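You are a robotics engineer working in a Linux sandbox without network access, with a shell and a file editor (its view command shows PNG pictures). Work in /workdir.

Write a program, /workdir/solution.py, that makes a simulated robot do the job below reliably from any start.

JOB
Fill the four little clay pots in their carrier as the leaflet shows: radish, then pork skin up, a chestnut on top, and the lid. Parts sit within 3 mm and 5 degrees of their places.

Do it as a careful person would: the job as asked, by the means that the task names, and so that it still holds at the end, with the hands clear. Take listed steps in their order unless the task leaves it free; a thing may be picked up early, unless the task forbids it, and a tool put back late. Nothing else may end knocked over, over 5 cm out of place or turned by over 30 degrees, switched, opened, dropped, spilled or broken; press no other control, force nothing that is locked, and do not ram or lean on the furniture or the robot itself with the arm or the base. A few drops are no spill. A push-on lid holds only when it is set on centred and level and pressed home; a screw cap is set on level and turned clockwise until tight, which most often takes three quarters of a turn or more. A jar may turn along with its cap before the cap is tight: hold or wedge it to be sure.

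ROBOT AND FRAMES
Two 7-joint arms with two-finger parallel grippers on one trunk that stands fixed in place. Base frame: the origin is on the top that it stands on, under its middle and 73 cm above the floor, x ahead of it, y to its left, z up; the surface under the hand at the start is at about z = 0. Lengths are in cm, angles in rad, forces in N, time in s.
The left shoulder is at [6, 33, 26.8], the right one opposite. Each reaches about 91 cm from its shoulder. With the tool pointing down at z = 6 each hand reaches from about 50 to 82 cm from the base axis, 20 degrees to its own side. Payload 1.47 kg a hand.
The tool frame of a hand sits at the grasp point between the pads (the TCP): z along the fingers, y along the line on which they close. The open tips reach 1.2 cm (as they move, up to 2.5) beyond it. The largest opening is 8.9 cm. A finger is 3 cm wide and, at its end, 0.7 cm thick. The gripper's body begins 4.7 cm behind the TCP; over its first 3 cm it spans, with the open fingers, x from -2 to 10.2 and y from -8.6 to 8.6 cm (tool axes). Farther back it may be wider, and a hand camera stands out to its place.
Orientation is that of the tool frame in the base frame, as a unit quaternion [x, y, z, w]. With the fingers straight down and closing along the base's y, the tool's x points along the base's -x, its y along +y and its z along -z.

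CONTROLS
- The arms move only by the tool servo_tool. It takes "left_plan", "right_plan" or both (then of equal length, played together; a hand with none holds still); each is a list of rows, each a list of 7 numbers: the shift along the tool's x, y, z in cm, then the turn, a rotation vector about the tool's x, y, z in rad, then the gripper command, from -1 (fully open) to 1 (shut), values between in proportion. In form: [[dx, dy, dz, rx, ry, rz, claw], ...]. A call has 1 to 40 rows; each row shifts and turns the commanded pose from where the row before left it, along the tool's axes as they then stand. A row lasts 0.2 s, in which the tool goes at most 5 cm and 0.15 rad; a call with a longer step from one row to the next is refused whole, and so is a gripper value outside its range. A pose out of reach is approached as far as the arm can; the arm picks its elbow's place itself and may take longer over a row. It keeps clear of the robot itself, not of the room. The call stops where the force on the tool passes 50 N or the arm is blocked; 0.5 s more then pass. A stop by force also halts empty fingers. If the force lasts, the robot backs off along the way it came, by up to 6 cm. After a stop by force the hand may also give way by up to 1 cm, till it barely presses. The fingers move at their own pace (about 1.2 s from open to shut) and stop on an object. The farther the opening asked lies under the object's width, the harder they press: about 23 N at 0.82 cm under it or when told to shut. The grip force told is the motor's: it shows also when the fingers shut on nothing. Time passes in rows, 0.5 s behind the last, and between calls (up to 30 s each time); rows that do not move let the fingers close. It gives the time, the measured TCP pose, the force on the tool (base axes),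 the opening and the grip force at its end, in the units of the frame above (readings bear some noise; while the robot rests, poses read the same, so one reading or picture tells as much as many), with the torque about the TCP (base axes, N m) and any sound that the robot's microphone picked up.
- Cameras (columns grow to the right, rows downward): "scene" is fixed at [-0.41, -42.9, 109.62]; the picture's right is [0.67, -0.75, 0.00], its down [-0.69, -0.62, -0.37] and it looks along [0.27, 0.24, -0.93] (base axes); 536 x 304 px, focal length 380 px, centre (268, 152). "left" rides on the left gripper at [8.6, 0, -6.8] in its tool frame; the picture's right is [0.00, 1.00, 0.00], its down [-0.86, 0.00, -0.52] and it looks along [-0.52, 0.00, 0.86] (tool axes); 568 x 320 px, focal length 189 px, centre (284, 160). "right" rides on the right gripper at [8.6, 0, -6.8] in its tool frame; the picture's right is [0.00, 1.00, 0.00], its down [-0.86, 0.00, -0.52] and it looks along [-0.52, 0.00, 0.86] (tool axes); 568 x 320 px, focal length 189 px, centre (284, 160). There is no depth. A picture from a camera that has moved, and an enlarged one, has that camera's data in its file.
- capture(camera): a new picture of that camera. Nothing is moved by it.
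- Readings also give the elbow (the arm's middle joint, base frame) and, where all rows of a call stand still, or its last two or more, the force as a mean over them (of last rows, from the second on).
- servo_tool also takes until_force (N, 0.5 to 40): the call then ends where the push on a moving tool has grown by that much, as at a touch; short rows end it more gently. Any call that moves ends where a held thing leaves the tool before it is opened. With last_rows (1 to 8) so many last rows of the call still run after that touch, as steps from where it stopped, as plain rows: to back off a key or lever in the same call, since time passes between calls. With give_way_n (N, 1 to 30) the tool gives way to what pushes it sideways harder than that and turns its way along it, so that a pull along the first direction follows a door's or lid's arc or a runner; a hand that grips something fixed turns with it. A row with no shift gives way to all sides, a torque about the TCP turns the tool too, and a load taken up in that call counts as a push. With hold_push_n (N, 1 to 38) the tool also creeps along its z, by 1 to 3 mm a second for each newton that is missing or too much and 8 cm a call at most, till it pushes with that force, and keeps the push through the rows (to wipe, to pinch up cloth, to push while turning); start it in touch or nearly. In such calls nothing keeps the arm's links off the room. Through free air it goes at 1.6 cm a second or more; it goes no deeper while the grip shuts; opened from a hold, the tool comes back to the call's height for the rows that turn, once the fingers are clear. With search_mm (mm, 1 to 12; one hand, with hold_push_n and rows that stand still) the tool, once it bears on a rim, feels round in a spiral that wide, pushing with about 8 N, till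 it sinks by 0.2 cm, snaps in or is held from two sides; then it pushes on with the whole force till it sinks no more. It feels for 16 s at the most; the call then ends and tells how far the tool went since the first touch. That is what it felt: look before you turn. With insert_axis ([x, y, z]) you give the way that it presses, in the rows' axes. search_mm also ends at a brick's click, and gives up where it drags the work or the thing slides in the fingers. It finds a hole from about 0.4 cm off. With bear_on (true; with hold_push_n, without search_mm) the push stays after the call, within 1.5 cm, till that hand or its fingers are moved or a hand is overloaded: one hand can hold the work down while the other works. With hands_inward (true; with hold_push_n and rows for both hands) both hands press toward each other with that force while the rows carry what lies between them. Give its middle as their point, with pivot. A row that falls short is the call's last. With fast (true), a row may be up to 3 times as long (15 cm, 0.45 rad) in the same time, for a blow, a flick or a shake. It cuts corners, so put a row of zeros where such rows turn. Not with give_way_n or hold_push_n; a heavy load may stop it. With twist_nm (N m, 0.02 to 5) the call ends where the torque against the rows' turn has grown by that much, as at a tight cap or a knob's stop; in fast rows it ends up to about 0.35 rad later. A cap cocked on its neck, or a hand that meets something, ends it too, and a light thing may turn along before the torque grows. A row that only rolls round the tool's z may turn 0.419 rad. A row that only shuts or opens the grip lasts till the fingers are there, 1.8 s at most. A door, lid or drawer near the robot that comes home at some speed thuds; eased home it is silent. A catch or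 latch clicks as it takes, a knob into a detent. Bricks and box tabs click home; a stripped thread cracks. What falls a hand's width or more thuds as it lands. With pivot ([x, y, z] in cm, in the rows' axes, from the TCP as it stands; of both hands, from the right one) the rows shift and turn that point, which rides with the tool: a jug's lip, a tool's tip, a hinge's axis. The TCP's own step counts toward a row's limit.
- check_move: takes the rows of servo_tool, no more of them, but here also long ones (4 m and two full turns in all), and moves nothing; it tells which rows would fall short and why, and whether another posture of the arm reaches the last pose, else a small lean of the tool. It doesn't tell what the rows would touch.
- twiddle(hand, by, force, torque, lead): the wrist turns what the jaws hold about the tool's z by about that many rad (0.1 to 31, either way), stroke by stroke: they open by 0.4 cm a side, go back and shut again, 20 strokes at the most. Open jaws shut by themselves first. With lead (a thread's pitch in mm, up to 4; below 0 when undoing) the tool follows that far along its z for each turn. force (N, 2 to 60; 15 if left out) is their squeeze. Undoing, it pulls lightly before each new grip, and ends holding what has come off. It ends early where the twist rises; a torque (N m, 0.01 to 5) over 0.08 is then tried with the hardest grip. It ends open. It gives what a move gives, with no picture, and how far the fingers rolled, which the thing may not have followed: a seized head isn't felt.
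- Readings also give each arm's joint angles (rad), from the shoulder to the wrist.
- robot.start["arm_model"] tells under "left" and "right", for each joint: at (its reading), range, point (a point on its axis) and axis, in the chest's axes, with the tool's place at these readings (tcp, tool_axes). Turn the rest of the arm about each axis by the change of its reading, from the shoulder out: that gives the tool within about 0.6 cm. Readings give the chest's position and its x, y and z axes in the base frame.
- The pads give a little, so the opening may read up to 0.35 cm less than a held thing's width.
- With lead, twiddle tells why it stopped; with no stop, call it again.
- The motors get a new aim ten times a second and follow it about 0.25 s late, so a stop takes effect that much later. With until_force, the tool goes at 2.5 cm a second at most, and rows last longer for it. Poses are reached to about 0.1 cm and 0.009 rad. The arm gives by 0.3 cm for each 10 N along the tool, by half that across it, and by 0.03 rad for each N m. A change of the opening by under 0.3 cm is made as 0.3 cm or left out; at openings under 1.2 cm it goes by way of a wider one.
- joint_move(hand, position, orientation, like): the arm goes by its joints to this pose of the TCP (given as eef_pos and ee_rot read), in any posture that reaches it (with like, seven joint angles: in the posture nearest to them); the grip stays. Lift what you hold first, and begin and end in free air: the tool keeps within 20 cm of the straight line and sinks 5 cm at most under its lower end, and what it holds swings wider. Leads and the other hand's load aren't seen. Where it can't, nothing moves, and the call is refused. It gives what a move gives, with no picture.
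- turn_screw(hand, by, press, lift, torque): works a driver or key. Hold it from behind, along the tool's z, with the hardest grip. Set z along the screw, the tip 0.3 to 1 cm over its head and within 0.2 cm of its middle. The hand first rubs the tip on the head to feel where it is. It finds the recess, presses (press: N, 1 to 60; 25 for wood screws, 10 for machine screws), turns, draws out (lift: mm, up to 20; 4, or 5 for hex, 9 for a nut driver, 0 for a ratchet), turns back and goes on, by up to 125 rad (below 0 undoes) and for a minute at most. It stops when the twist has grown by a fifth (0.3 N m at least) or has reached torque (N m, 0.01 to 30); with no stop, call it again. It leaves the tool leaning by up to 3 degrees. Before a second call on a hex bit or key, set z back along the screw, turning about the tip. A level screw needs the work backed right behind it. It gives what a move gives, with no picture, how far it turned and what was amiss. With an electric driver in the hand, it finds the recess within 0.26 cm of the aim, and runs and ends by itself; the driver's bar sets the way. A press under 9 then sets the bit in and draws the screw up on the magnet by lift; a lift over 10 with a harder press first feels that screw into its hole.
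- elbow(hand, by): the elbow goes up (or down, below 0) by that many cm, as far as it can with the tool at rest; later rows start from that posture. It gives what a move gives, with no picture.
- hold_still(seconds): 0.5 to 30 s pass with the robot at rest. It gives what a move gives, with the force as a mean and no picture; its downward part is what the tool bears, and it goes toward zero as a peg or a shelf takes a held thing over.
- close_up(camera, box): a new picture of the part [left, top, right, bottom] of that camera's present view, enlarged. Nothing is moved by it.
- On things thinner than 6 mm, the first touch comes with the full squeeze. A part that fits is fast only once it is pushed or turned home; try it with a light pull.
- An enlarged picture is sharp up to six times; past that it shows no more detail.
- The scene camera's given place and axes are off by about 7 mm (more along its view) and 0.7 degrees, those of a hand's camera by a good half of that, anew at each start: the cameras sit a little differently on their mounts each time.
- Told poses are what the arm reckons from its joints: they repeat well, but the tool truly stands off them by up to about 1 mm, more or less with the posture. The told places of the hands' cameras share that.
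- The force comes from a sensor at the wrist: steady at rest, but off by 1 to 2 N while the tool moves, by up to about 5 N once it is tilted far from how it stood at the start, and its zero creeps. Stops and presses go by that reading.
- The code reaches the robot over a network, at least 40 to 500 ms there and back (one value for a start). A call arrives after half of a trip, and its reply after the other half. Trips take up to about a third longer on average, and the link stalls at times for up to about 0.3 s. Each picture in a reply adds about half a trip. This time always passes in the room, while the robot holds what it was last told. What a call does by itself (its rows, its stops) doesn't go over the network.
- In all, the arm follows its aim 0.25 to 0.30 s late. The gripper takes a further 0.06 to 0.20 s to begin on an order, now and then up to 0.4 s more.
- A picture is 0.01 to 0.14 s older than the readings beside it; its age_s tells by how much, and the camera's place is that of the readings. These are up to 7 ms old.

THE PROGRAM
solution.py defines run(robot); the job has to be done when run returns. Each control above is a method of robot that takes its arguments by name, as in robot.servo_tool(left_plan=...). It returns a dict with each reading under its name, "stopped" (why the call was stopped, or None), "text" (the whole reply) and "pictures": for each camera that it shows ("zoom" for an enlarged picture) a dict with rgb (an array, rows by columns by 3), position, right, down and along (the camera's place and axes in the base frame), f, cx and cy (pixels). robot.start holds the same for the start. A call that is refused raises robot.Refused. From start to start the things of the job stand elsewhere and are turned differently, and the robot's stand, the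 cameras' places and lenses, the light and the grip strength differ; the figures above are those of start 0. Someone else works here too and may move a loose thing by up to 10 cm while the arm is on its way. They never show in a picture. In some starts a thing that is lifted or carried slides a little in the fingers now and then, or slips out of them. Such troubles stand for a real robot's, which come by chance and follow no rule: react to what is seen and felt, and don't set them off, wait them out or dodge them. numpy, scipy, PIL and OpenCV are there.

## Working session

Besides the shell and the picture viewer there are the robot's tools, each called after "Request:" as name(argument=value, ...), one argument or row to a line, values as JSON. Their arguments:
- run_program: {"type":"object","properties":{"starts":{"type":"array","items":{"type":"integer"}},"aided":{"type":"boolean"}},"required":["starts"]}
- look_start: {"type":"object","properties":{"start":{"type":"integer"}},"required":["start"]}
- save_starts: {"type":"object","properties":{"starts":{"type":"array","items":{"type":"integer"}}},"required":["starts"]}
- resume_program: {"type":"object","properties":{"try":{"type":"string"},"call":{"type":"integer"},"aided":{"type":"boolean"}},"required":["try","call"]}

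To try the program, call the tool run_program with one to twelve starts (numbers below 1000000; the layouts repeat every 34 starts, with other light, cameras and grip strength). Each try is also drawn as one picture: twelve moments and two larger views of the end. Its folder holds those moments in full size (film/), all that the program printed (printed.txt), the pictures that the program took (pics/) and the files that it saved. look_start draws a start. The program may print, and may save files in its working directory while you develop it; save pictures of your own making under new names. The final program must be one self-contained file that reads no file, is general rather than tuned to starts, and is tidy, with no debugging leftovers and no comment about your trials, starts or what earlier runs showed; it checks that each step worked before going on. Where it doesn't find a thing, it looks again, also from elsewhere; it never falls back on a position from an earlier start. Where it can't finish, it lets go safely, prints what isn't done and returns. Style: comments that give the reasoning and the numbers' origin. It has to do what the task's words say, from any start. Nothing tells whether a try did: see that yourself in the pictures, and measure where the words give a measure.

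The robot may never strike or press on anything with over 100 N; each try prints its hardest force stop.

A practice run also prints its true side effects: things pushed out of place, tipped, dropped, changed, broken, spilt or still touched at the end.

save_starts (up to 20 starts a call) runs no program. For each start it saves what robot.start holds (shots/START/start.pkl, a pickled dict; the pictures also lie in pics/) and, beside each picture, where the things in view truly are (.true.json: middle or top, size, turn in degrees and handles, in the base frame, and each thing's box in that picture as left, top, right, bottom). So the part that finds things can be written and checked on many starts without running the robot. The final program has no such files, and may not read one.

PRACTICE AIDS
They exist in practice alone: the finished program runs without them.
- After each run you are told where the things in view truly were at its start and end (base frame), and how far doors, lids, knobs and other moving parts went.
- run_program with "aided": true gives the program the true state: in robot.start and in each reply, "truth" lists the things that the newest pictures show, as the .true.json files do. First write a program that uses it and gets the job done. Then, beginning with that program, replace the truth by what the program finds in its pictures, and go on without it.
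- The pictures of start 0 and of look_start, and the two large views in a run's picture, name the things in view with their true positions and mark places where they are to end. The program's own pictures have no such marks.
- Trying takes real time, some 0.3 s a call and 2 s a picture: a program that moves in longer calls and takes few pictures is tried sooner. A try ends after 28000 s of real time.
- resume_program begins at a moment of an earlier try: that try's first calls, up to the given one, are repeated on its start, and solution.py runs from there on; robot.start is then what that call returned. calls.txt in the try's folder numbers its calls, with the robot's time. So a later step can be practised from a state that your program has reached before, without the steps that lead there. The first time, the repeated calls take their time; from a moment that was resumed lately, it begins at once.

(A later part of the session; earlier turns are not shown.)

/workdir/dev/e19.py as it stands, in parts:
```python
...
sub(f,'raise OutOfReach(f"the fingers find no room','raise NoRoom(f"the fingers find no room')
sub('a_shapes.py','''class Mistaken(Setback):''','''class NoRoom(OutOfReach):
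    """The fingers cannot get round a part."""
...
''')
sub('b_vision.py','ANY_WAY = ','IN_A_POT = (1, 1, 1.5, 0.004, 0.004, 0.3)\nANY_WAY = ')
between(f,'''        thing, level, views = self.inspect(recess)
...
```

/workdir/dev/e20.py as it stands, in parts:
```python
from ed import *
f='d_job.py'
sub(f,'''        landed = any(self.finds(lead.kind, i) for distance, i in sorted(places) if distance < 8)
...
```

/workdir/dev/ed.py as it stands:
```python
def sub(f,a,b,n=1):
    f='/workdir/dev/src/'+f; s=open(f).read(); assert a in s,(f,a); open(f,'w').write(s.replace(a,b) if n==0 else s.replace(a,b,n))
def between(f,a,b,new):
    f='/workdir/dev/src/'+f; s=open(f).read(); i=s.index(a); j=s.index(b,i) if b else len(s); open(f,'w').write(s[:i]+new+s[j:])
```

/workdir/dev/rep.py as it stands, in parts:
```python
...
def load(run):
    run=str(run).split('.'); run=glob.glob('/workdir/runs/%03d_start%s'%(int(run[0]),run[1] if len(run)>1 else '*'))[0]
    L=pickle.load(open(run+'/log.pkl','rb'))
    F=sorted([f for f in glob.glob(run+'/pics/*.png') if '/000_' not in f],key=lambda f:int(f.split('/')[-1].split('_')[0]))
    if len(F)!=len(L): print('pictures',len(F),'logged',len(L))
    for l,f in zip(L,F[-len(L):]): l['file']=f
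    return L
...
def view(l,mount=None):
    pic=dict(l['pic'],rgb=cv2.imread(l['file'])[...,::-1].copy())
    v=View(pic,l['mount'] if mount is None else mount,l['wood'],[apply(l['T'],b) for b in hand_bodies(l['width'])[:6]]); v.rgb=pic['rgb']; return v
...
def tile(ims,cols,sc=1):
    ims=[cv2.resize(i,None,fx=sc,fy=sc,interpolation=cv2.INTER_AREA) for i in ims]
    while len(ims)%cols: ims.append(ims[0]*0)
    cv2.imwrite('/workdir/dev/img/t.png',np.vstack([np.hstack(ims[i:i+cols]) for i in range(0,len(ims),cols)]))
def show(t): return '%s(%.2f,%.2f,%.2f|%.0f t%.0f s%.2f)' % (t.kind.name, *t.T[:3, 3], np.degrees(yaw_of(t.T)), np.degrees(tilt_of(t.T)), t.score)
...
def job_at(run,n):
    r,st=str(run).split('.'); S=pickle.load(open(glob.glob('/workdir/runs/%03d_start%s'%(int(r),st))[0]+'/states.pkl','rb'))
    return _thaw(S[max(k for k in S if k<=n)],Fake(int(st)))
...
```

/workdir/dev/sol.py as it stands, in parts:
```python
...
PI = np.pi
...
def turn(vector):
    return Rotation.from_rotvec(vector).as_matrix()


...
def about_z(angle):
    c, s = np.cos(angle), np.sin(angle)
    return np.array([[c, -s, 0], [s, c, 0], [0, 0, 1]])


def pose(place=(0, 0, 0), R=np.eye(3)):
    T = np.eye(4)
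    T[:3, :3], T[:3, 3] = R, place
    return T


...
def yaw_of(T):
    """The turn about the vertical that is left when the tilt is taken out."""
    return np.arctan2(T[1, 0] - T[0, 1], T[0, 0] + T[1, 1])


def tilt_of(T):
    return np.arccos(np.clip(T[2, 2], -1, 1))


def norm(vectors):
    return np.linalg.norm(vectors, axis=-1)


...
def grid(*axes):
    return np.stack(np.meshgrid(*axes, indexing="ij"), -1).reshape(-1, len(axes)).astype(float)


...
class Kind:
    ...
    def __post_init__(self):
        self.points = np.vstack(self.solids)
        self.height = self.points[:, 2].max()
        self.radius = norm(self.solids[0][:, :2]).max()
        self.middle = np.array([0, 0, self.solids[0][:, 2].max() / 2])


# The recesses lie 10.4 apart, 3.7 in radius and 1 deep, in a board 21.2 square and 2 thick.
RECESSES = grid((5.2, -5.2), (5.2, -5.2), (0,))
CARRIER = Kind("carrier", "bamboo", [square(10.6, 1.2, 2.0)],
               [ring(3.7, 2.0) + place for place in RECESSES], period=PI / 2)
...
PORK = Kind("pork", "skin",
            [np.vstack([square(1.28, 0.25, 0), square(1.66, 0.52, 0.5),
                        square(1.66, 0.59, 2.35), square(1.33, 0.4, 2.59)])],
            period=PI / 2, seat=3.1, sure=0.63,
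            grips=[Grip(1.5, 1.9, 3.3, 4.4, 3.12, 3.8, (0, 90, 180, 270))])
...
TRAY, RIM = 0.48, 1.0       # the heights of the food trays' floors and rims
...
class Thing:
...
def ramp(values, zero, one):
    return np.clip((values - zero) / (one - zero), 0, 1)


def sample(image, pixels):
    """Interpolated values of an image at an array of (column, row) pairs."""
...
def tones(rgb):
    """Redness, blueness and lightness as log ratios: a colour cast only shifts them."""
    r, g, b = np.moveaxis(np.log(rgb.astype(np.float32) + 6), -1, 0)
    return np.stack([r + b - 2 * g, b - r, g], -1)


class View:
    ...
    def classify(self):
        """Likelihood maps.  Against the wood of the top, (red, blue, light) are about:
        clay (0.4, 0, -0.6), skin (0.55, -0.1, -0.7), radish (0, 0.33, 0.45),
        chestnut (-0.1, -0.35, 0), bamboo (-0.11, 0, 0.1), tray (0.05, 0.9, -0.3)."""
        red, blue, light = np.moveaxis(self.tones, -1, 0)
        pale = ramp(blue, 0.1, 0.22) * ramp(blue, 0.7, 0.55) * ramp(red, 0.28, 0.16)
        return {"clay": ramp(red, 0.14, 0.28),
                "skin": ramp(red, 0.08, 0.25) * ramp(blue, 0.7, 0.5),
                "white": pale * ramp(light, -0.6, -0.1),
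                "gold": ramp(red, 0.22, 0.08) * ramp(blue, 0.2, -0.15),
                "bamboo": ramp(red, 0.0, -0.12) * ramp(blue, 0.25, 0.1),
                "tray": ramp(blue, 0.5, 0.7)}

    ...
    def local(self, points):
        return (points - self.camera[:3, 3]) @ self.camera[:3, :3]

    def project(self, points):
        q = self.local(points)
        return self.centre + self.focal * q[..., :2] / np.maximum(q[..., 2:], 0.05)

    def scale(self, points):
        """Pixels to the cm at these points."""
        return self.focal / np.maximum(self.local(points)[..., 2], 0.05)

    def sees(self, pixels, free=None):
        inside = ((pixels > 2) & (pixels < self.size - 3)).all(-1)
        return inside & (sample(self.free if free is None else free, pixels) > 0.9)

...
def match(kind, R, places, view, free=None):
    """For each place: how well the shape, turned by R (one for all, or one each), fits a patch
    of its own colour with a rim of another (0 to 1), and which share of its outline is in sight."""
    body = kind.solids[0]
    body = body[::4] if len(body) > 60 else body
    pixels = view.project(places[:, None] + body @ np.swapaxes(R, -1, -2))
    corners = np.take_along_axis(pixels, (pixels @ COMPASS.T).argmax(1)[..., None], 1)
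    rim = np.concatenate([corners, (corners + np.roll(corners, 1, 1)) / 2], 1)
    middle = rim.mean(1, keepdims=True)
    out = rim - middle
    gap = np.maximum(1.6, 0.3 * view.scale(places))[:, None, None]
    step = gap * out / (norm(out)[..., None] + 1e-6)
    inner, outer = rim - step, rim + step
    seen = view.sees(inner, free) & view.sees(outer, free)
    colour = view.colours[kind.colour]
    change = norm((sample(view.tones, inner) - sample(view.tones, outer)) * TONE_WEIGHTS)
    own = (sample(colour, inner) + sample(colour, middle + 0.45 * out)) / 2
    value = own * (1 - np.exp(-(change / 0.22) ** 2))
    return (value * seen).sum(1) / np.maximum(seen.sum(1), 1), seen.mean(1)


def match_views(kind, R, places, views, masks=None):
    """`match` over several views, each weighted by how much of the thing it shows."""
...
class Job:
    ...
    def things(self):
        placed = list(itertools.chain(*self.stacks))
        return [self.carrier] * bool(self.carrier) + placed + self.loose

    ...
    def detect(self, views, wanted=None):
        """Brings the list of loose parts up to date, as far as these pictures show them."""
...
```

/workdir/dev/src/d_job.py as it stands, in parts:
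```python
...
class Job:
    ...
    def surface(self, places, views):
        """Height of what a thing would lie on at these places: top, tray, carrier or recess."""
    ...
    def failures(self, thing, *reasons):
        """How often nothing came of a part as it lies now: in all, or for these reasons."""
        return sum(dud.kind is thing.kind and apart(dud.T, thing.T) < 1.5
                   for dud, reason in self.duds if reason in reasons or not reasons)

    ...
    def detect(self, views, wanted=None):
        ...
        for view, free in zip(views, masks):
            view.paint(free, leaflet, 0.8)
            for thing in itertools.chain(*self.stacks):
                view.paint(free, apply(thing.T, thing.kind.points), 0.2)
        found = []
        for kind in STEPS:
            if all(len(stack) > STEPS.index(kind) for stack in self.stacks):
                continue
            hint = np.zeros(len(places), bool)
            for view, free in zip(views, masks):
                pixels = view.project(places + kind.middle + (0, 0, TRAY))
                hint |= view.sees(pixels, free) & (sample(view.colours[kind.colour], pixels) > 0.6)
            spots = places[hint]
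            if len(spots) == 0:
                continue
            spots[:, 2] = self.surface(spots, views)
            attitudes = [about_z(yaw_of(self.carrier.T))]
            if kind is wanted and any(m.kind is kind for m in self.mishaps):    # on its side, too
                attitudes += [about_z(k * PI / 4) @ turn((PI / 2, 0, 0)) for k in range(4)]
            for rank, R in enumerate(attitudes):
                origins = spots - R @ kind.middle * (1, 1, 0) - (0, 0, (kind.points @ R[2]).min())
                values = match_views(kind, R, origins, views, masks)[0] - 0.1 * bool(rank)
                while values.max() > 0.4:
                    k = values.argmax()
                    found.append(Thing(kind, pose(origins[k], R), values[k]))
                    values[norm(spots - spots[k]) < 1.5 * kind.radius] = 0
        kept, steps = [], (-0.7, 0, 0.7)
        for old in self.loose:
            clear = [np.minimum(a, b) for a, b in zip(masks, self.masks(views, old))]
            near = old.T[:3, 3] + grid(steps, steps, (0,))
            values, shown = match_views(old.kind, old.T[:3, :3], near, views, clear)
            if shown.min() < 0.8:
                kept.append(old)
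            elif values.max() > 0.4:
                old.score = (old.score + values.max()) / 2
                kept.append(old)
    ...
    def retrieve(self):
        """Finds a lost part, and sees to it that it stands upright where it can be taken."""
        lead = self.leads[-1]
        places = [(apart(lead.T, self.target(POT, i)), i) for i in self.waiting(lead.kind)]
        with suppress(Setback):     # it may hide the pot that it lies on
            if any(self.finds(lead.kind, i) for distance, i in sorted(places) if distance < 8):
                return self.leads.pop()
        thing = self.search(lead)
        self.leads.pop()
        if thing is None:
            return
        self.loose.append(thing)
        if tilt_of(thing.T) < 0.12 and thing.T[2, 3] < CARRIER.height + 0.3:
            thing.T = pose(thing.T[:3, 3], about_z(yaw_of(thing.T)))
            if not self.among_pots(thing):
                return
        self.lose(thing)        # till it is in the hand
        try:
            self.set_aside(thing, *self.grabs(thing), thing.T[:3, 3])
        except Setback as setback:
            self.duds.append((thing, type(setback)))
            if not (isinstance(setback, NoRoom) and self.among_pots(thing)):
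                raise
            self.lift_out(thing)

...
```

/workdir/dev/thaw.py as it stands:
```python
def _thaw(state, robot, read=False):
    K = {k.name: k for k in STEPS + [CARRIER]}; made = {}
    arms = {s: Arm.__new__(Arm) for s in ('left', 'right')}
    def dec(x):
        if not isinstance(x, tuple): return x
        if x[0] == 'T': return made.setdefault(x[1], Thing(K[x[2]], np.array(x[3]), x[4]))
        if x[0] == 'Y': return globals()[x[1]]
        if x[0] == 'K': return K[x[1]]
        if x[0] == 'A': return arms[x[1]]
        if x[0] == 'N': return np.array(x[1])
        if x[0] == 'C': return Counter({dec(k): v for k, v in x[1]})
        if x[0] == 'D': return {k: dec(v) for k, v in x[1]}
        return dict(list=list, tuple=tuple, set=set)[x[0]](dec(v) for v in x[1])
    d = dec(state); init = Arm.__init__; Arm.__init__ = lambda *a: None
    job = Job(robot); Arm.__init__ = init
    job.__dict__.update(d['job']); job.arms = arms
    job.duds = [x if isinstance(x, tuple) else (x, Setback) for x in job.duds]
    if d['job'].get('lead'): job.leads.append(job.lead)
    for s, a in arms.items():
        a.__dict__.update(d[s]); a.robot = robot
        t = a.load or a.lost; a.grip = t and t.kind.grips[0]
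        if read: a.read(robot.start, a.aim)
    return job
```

```bash
cd /workdir/dev; cat src/*.py > sol.py; cat > t19.py <<'EOF'
from rep import *
L=load('50.203'); P=np.array([17.4,-17.7,1.7]); ims=[]
for l in L:
    if l['n']<398 or l['n']>700: continue
    v=view(l); px=v.project(P[None])
    if v.sees(px).all() and v.local(P)[2]>0:
        s=v.scale(P); r=int(s*5); u=px[0].astype(int); im=cv2.copyMakeBorder(v.rgb[...,::-1],r,r,r,r,0)[u[1]:u[1]+2*r,u[0]:u[0]+2*r]
        c=cv2.copyMakeBorder(v.colours['skin'],r,r,r,r,0)[u[1]:u[1]+2*r,u[0]:u[0]+2*r]
        im=np.hstack([cv2.resize(im,(160,160)),cv2.resize((np.dstack([c]*3)*255).astype('u1'),(160,160))]); cv2.putText(im,'%d %.0f'%(l['n'],s),(3,14),0,0.5,(0,255,255),1); ims.append(im)
        print(l['n'],[show(t) for t in things(l) if norm(t.middle-P)<5], end='; ')
L=load('50.202')
for l in L:
    if 1500<l['n']<1512:
        im=cv2.resize(view(l).rgb[...,::-1].copy(),(320,160)); ims.append(im)
tile(ims[:12]+ims[-4:],4)
EOF
python3 t19.py
```

```text
404 []; 407 []; 410 []; 413 []; 416 []; 419 []; 429 []; 436 []; 450 []; 457 []; 461 []; 475 []; 499 []; 502 ['chestnut(17.50,-18.45,0.00|-85 t0 s0.56)', 'chestnut(15.00,-17.45,0.00|-85 t0 s0.44)']; 509 ['chestnut(17.50,-18.45,0.00|-85 t0 s0.56)', 'chestnut(15.00,-17.45,0.00|-85 t0 s0.44)']; 512 ['chestnut(17.50,-18.45,0.00|-85 t0 s0.56)']; 515 ['chestnut(17.50,-18.45,0.00|-85 t0 s0.56)']; 521 ['chestnut(17.50,-18.45,0.00|-85 t0 s0.55)']; 524 []; 527 []; 531 []; 535 []; 539 []; 545 []; 551 []; 554 ['chestnut(18.00,-17.95,0.00|-85 t0 s0.54)']; 557 ['chestnut(18.00,-17.95,0.00|-85 t0 s0.48)']; 561 []; 564 []; 570 []; 573 []; 576 []; 579 []; 582 []; 589 []; 599 []; 603 []; 606 []; 609 []; 624 []; 636 []; 642 ['chestnut(17.00,-17.45,0.00|-85 t0 s0.46)']; 645 []; 648 ['chestnut(18.00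,-17.95,0.00|-85 t0 s0.54)', 'chestnut(16.00,-16.45,0.00|-85 t0 s0.47)']; 651 ['chestnut(16.00,-16.45,0.00|-85 t0 s0.47)']; 657 ['chestnut(16.00,-16.45,0.00|-85 t0 s0.47)']; 660 ['chestnut(16.00,-16.45,0.00|-85 t0 s0.47)']; 672 ['chestnut(16.00,-16.45,0.00|-85 t0 s0.47)']; 675 ['chestnut(18.00,-17.95,0.00|-85 t0 s0.42)']; 687 ['chestnut(18.00,-17.95,0.00|-85 t0 s0.42)']; 693 ['chestnut(18.00,-17.95,0.00|-85 t0 s0.44)']; 696 []; 
```

View /workdir/dev/img/t.png

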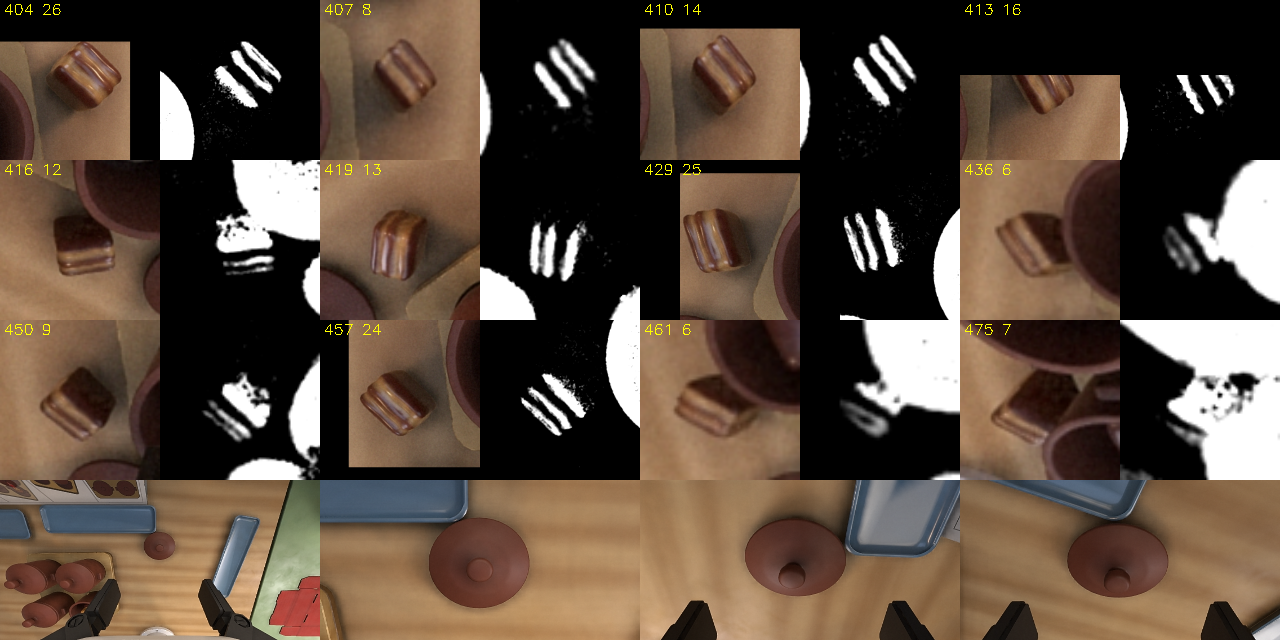

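```bash
cd /workdir/dev; cat > e21.py <<'EOF'
from ed import *
sub('b_vision.py','''        return {"clay": ramp(red, 0.14, 0.28),
                "skin": ramp(red, 0.08, 0.25) * ramp(blue, 0.7, 0.5),''','''        # The pork's sides have bands of fat up to 0.6 wide, which are filled in.
        scale = self.focal * max(-self.camera[2, 2], 0.3) / self.camera[2, 3]
        band = cv2.getStructuringElement(cv2.MORPH_ELLIPSE, (2 * int(0.3 * scale + 0.5) + 1,) * 2)
        skin = ramp(red, 0.08, 0.25) * ramp(blue, 0.7, 0.5)
        return {"clay": ramp(red, 0.14, 0.28),
                "skin": cv2.morphologyEx(skin, cv2.MORPH_CLOSE, band),''')
EOF
cp sol.py sol_old.py; PYTHONPATH=. python3 e21.py; cat src/*.py > sol.py; cat > t20.py <<'EOF'
from rep import *
L=load('50.203'); P=np.array([17.4,-17.7,1.7]); ims=[]
for n in (407,436,461,499,502,509,521,551,554):
    l=[l for l in L if l['n']==n][0]; j=job_at('50.203',n); j.loose=[t for t in j.loose if t.kind is not PORK or t.T[0,3]>40]
    j.mishaps.append(Thing(PORK,pose((21,-9,9))))
    v=view(l); j.detect([v],PORK)
    print(n,'%.0f'%v.scale(P),[show(t) for t in j.loose if t.kind is PORK or norm(t.middle-P)<4])
EOF
python3 t20.py
```

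```text
407 8 ['pork(47.00,-29.95,0.48|-85 t0 s0.87)', 'pork(47.50,-22.95,0.48|-85 t0 s0.86)', 'pork(-8.00,-23.45,0.00|-85 t0 s0.49)', 'pork(-8.00,-5.45,0.00|-85 t0 s0.42)']
436 6 ['pork(47.00,-29.95,0.48|-85 t0 s0.90)', 'pork(47.50,-22.95,0.48|-85 t0 s0.86)']
461 6 ['pork(47.00,-29.95,0.48|-85 t0 s0.91)', 'pork(-9.29,-23.45,1.66|90 t90 s0.44)', 'pork(-8.00,-18.45,0.00|-85 t0 s0.42)']
499 6 ['pork(-8.00,-20.95,0.00|-85 t0 s0.41)', 'chestnut(17.50,-18.45,0.00|-85 t0 s0.56)', 'chestnut(15.00,-17.45,0.00|-85 t0 s0.44)']
502 8 ['pork(21.00,-71.45,0.00|-85 t0 s0.57)', 'pork(15.00,-71.45,0.00|-85 t0 s0.55)', 'pork(-9.29,-18.95,1.66|90 t90 s0.49)']
509 7 []
521 7 []
551 6 ['pork(-8.00,-1.45,0.00|-85 t0 s0.43)', 'pork(-7.50,-10.45,0.00|-85 t0 s0.40)', 'chestnut(18.00,-17.95,0.00|-85 t0 s0.54)']
554 6 ['chestnut(18.00,-18.45,0.00|-85 t0 s0.53)']
```

```bash
cd /workdir/dev; cat > t21.py <<'EOF'
from rep import *
L=load('50.203'); P=np.array([17.4,-17.7,1.7]); ims=[]
for n in (407,410,419,436,499,502,509,551,554):
    l=[l for l in L if l['n']==n][0]; v=view(l); px=v.project(P[None])
    s=v.scale(P); r=int(s*4); u=px[0].astype(int); crop=lambda a: cv2.resize(cv2.copyMakeBorder(a,r,r,r,r,0)[u[1]:u[1]+2*r,u[0]:u[0]+2*r],(140,140),interpolation=0)
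    g=lambda a:(np.dstack([np.clip(a,0,1)]*3)*255).astype('u1')
    ims.append(np.hstack([crop(v.rgb[...,::-1]),crop(g(v.colours['skin'])),crop(g(v.tones[...,0]+0.5)),crop(g(v.tones[...,1]+0.5)),crop(g(v.tones[...,2]/2+0.7))]))
    spots=grid(np.arange(15,20,0.5),np.arange(-20,-15,0.5),(0,)); out=[]
    for R in [np.eye(3)]+[about_z(k*PI/4)@turn((PI/2,0,0)) for k in range(4)]:
        o=spots-R@PORK.middle*(1,1,0)-(0,0,(PORK.points@R[2]).min()); out.append(match_views(PORK,R,o,[v])[0].max())
    print(n,np.round(out,2))
tile(ims,2)
EOF
python3 t21.py
```

```text
407 [0.29 0.31 0.26 0.32 0.4 ]
410 [0.5  0.5  0.46 0.57 0.51]
419 [0.35 0.32 0.35 0.36 0.49]
436 [0.38 0.38 0.5  0.41 0.47]
499 [0.38 0.45 0.26 0.39 0.32]
502 [0.25 0.31 0.37 0.38 0.27]
509 [0.23 0.27 0.26 0.23 0.25]
551 [0.23 0.25 0.17 0.16 0.17]
554 [0.15 0.16 0.16 0.13 0.16]
```

View /workdir/dev/img/t.png

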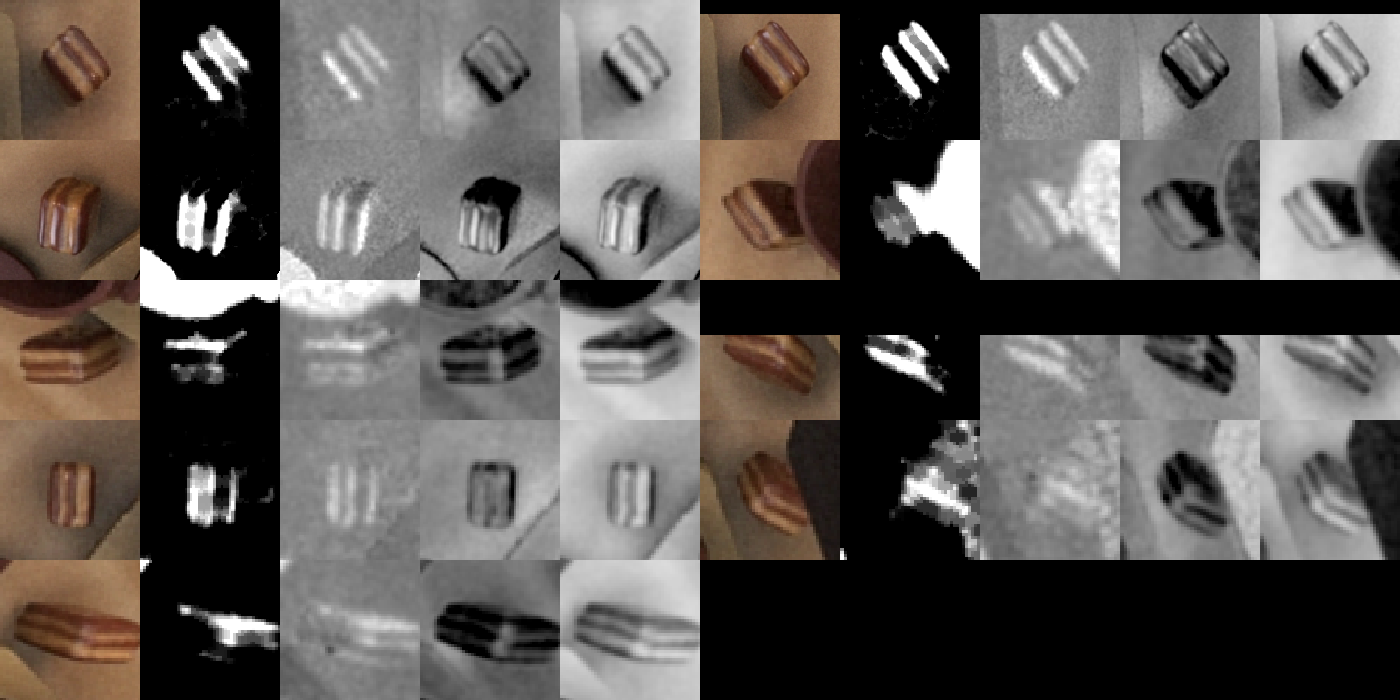

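```bash
cd /workdir/dev; cat > e22.py <<'EOF'
from ed import *
between('b_vision.py',"        # The pork's sides have bands",'                "white"','''        skin = ramp(red, 0.08, 0.25) * ramp(blue, 0.7, 0.5)
        return {"clay": ramp(red, 0.14, 0.28),
                "skin": skin,
                "meat": np.maximum(skin, ramp(blue, 0.02, -0.13) * ramp(light, 0, -0.25)),
''')
sub('b_vision.py','''        chestnut (-0.1, -0.35, 0), bamboo (-0.11, 0, 0.1), tray (0.05, 0.9, -0.3)."""''','''        chestnut (-0.1, -0.35, 0), bamboo (-0.11, 0, 0.1), tray (0.05, 0.9, -0.3);
        the pork's fat and lean are (0, -0.1 to -0.5, -0.3 to -1.4)."""''')
sub('b_vision.py','colour = view.colours[kind.colour]\n','colour = view.colours[kind.colour_at(R)]\n')
sub('a_shapes.py','''        self.middle = np.array([0, 0, self.solids[0][:, 2].max() / 2])
''','''        self.middle = np.array([0, 0, self.solids[0][:, 2].max() / 2])

    def colour_at(self, R):
        """Toppled pork shows more than its skin."""
        return "meat" if self.colour == "skin" and np.min(R[..., 2, 2]) < 0.9 else self.colour
''')
between('d_job.py','            hint = np.zeros(len(places), bool)','            for rank, R in enum','''            attitudes = [about_z(yaw_of(self.carrier.T))]
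            if kind is wanted and any(m.kind is kind for m in self.mishaps):    # on its side, too
                attitudes += [about_z(k * PI / 4) @ turn((PI / 2, 0, 0)) for k in range(4)]
            hint, colour = np.zeros(len(places), bool), kind.colour_at(attitudes[-1])
            for view, free in zip(views, masks):
                pixels = view.project(places + kind.middle + (0, 0, TRAY))
                hint |= view.sees(pixels, free) & (sample(view.colours[colour], pixels) > 0.6)
            spots = places[hint]
            if len(spots) == 0:
                continue
            spots[:, 2] = self.surface(spots, views)
''')
sub('d_job.py','''        if tilt_of(thing.T) < 0.12 and thing.T[2, 3] < CARRIER.height + 0.3:''','''        # A tilt is measured to 0.1 at worst; a smaller one counts where it has led astray before.
        tilted = tilt_of(thing.T) > (0.04 if self.failures(thing, Mistaken) else 0.12)
        if not tilted and thing.T[2, 3] < CARRIER.height + 0.3:''')
EOF
PYTHONPATH=. python3 e22.py; cat src/*.py > sol.py; sed -i "s/v.colours\['skin'\]/v.colours['meat']/" t21.py; python3 t21.py; python3 t20.py
```

```text
407 [0.26 0.32 0.32 0.31 0.42]
410 [0.48 0.45 0.45 0.5  0.55]
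419 [0.33 0.49 0.52 0.48 0.78]
436 [0.35 0.41 0.51 0.47 0.49]
499 [0.37 0.55 0.42 0.54 0.52]
502 [0.22 0.5  0.6  0.48 0.61]
509 [0.19 0.28 0.24 0.25 0.29]
551 [0.21 0.62 0.49 0.46 0.51]
554 [0.14 0.47 0.43 0.4  0.48]
407 8 ['pork(47.00,-29.95,0.48|-85 t0 s0.87)', 'pork(47.50,-22.95,0.48|-85 t0 s0.86)', 'pork(-8.00,-22.95,0.00|-85 t0 s0.43)']
436 6 ['pork(47.00,-29.95,0.48|-85 t0 s0.90)', 'pork(47.50,-22.95,0.48|-85 t0 s0.86)']
461 6 ['pork(47.00,-29.95,0.48|-85 t0 s0.90)', 'pork(-9.29,-23.45,1.66|90 t90 s0.49)', 'pork(-9.29,-10.95,1.66|90 t90 s0.44)']
499 6 ['pork(17.58,-17.37,1.66|135 t90 s0.55)']
502 8 ['pork(21.00,-71.45,0.00|-85 t0 s0.57)', 'pork(15.00,-71.45,0.00|-85 t0 s0.55)', 'pork(16.58,-16.54,1.66|45 t90 s0.49)']
509 7 []
521 7 []
551 6 ['pork(17.00,-16.16,1.66|0 t90 s0.45)']
554 6 ['chestnut(18.00,-18.45,0.00|-85 t0 s0.53)']
```

View /workdir/dev/img/t.png

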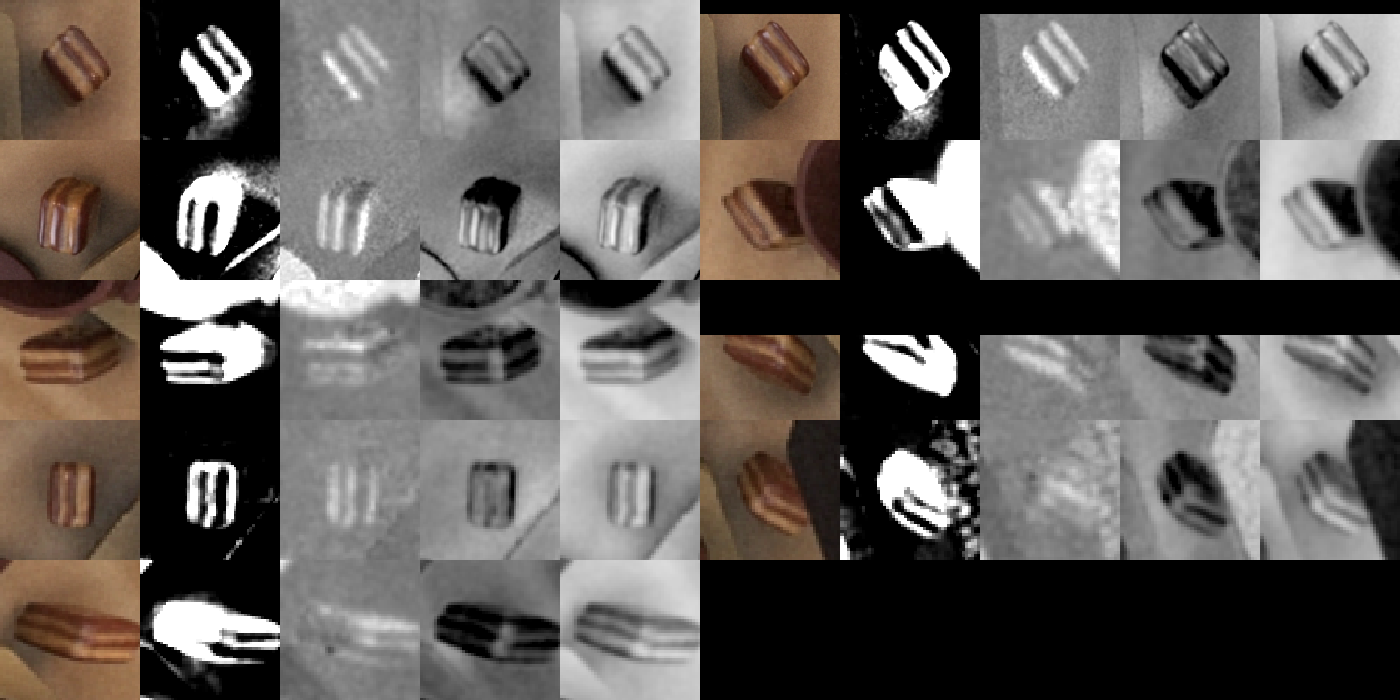

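```bash
cd /workdir/dev; ls; cat build.sh; wc -l src/*.py
```

```text
_res.py
_x.py
build.sh
cal0.py
cal1.py
cal2.py
col.py
debug.py
drops.py
drops2.py
e1.py
e10.py
e11.py
e12.py
e13.py
e14.py
e15.py
e16.py
e17.py
e18.py
e19.py
e2.py
e20.py
e21.py
e22.py
e3.py
e4.py
e5.py
e6.py
e7.py
e8.py
e9.py
ed.py
exp1.py
exp_a.py
exp_al.py
exp_drag.py
exp_esc.py
exp_go.py
exp_nut.py
exp_nut2.py
exp_one.py
exp_post.py
exp_survey.py
feat.py
g.py
hov.pkl
img
layouts.txt
lib0.py
mkresume.py
mont.py
montage.py
mount0.pkl
mount1.pkl
nut.npy
nut.py
plotlay.py
prof.py
rep.py
shape.py
slides.py
smoke.py
sol.py
sol_old.py
src
src_v22
src_v34
src_v41
src_v48
st.py
sum.sh
t1.py
t10.py
t11.py
t12.npy
t12.py
t13.py
t14.py
t15.py
t16.py
t17.py
t18.py
t19.py
t2.py
t20.py
t21.py
t3.py
t4.py
t5.py
t6.py
t7.py
t8.py
t9.py
thaw.py
topple.py
tr.py
tri.py
vis0.py
#!/bin/bash
# usage: build.sh [final|dev] [extra]
cd /workdir/dev
cat src/*.py > sol.py
if [ "$1" = final ]; then grep -v '# DBG$' sol.py > ../solution.py; else cat sol.py $2 debug.py > ../solution.py; fi
python3 -c "import ast;ast.parse(open('../solution.py').read())"
   249 src/a_shapes.py
   505 src/b_vision.py
   468 src/c_motion.py
  1047 src/d_job.py
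  2269 total
```

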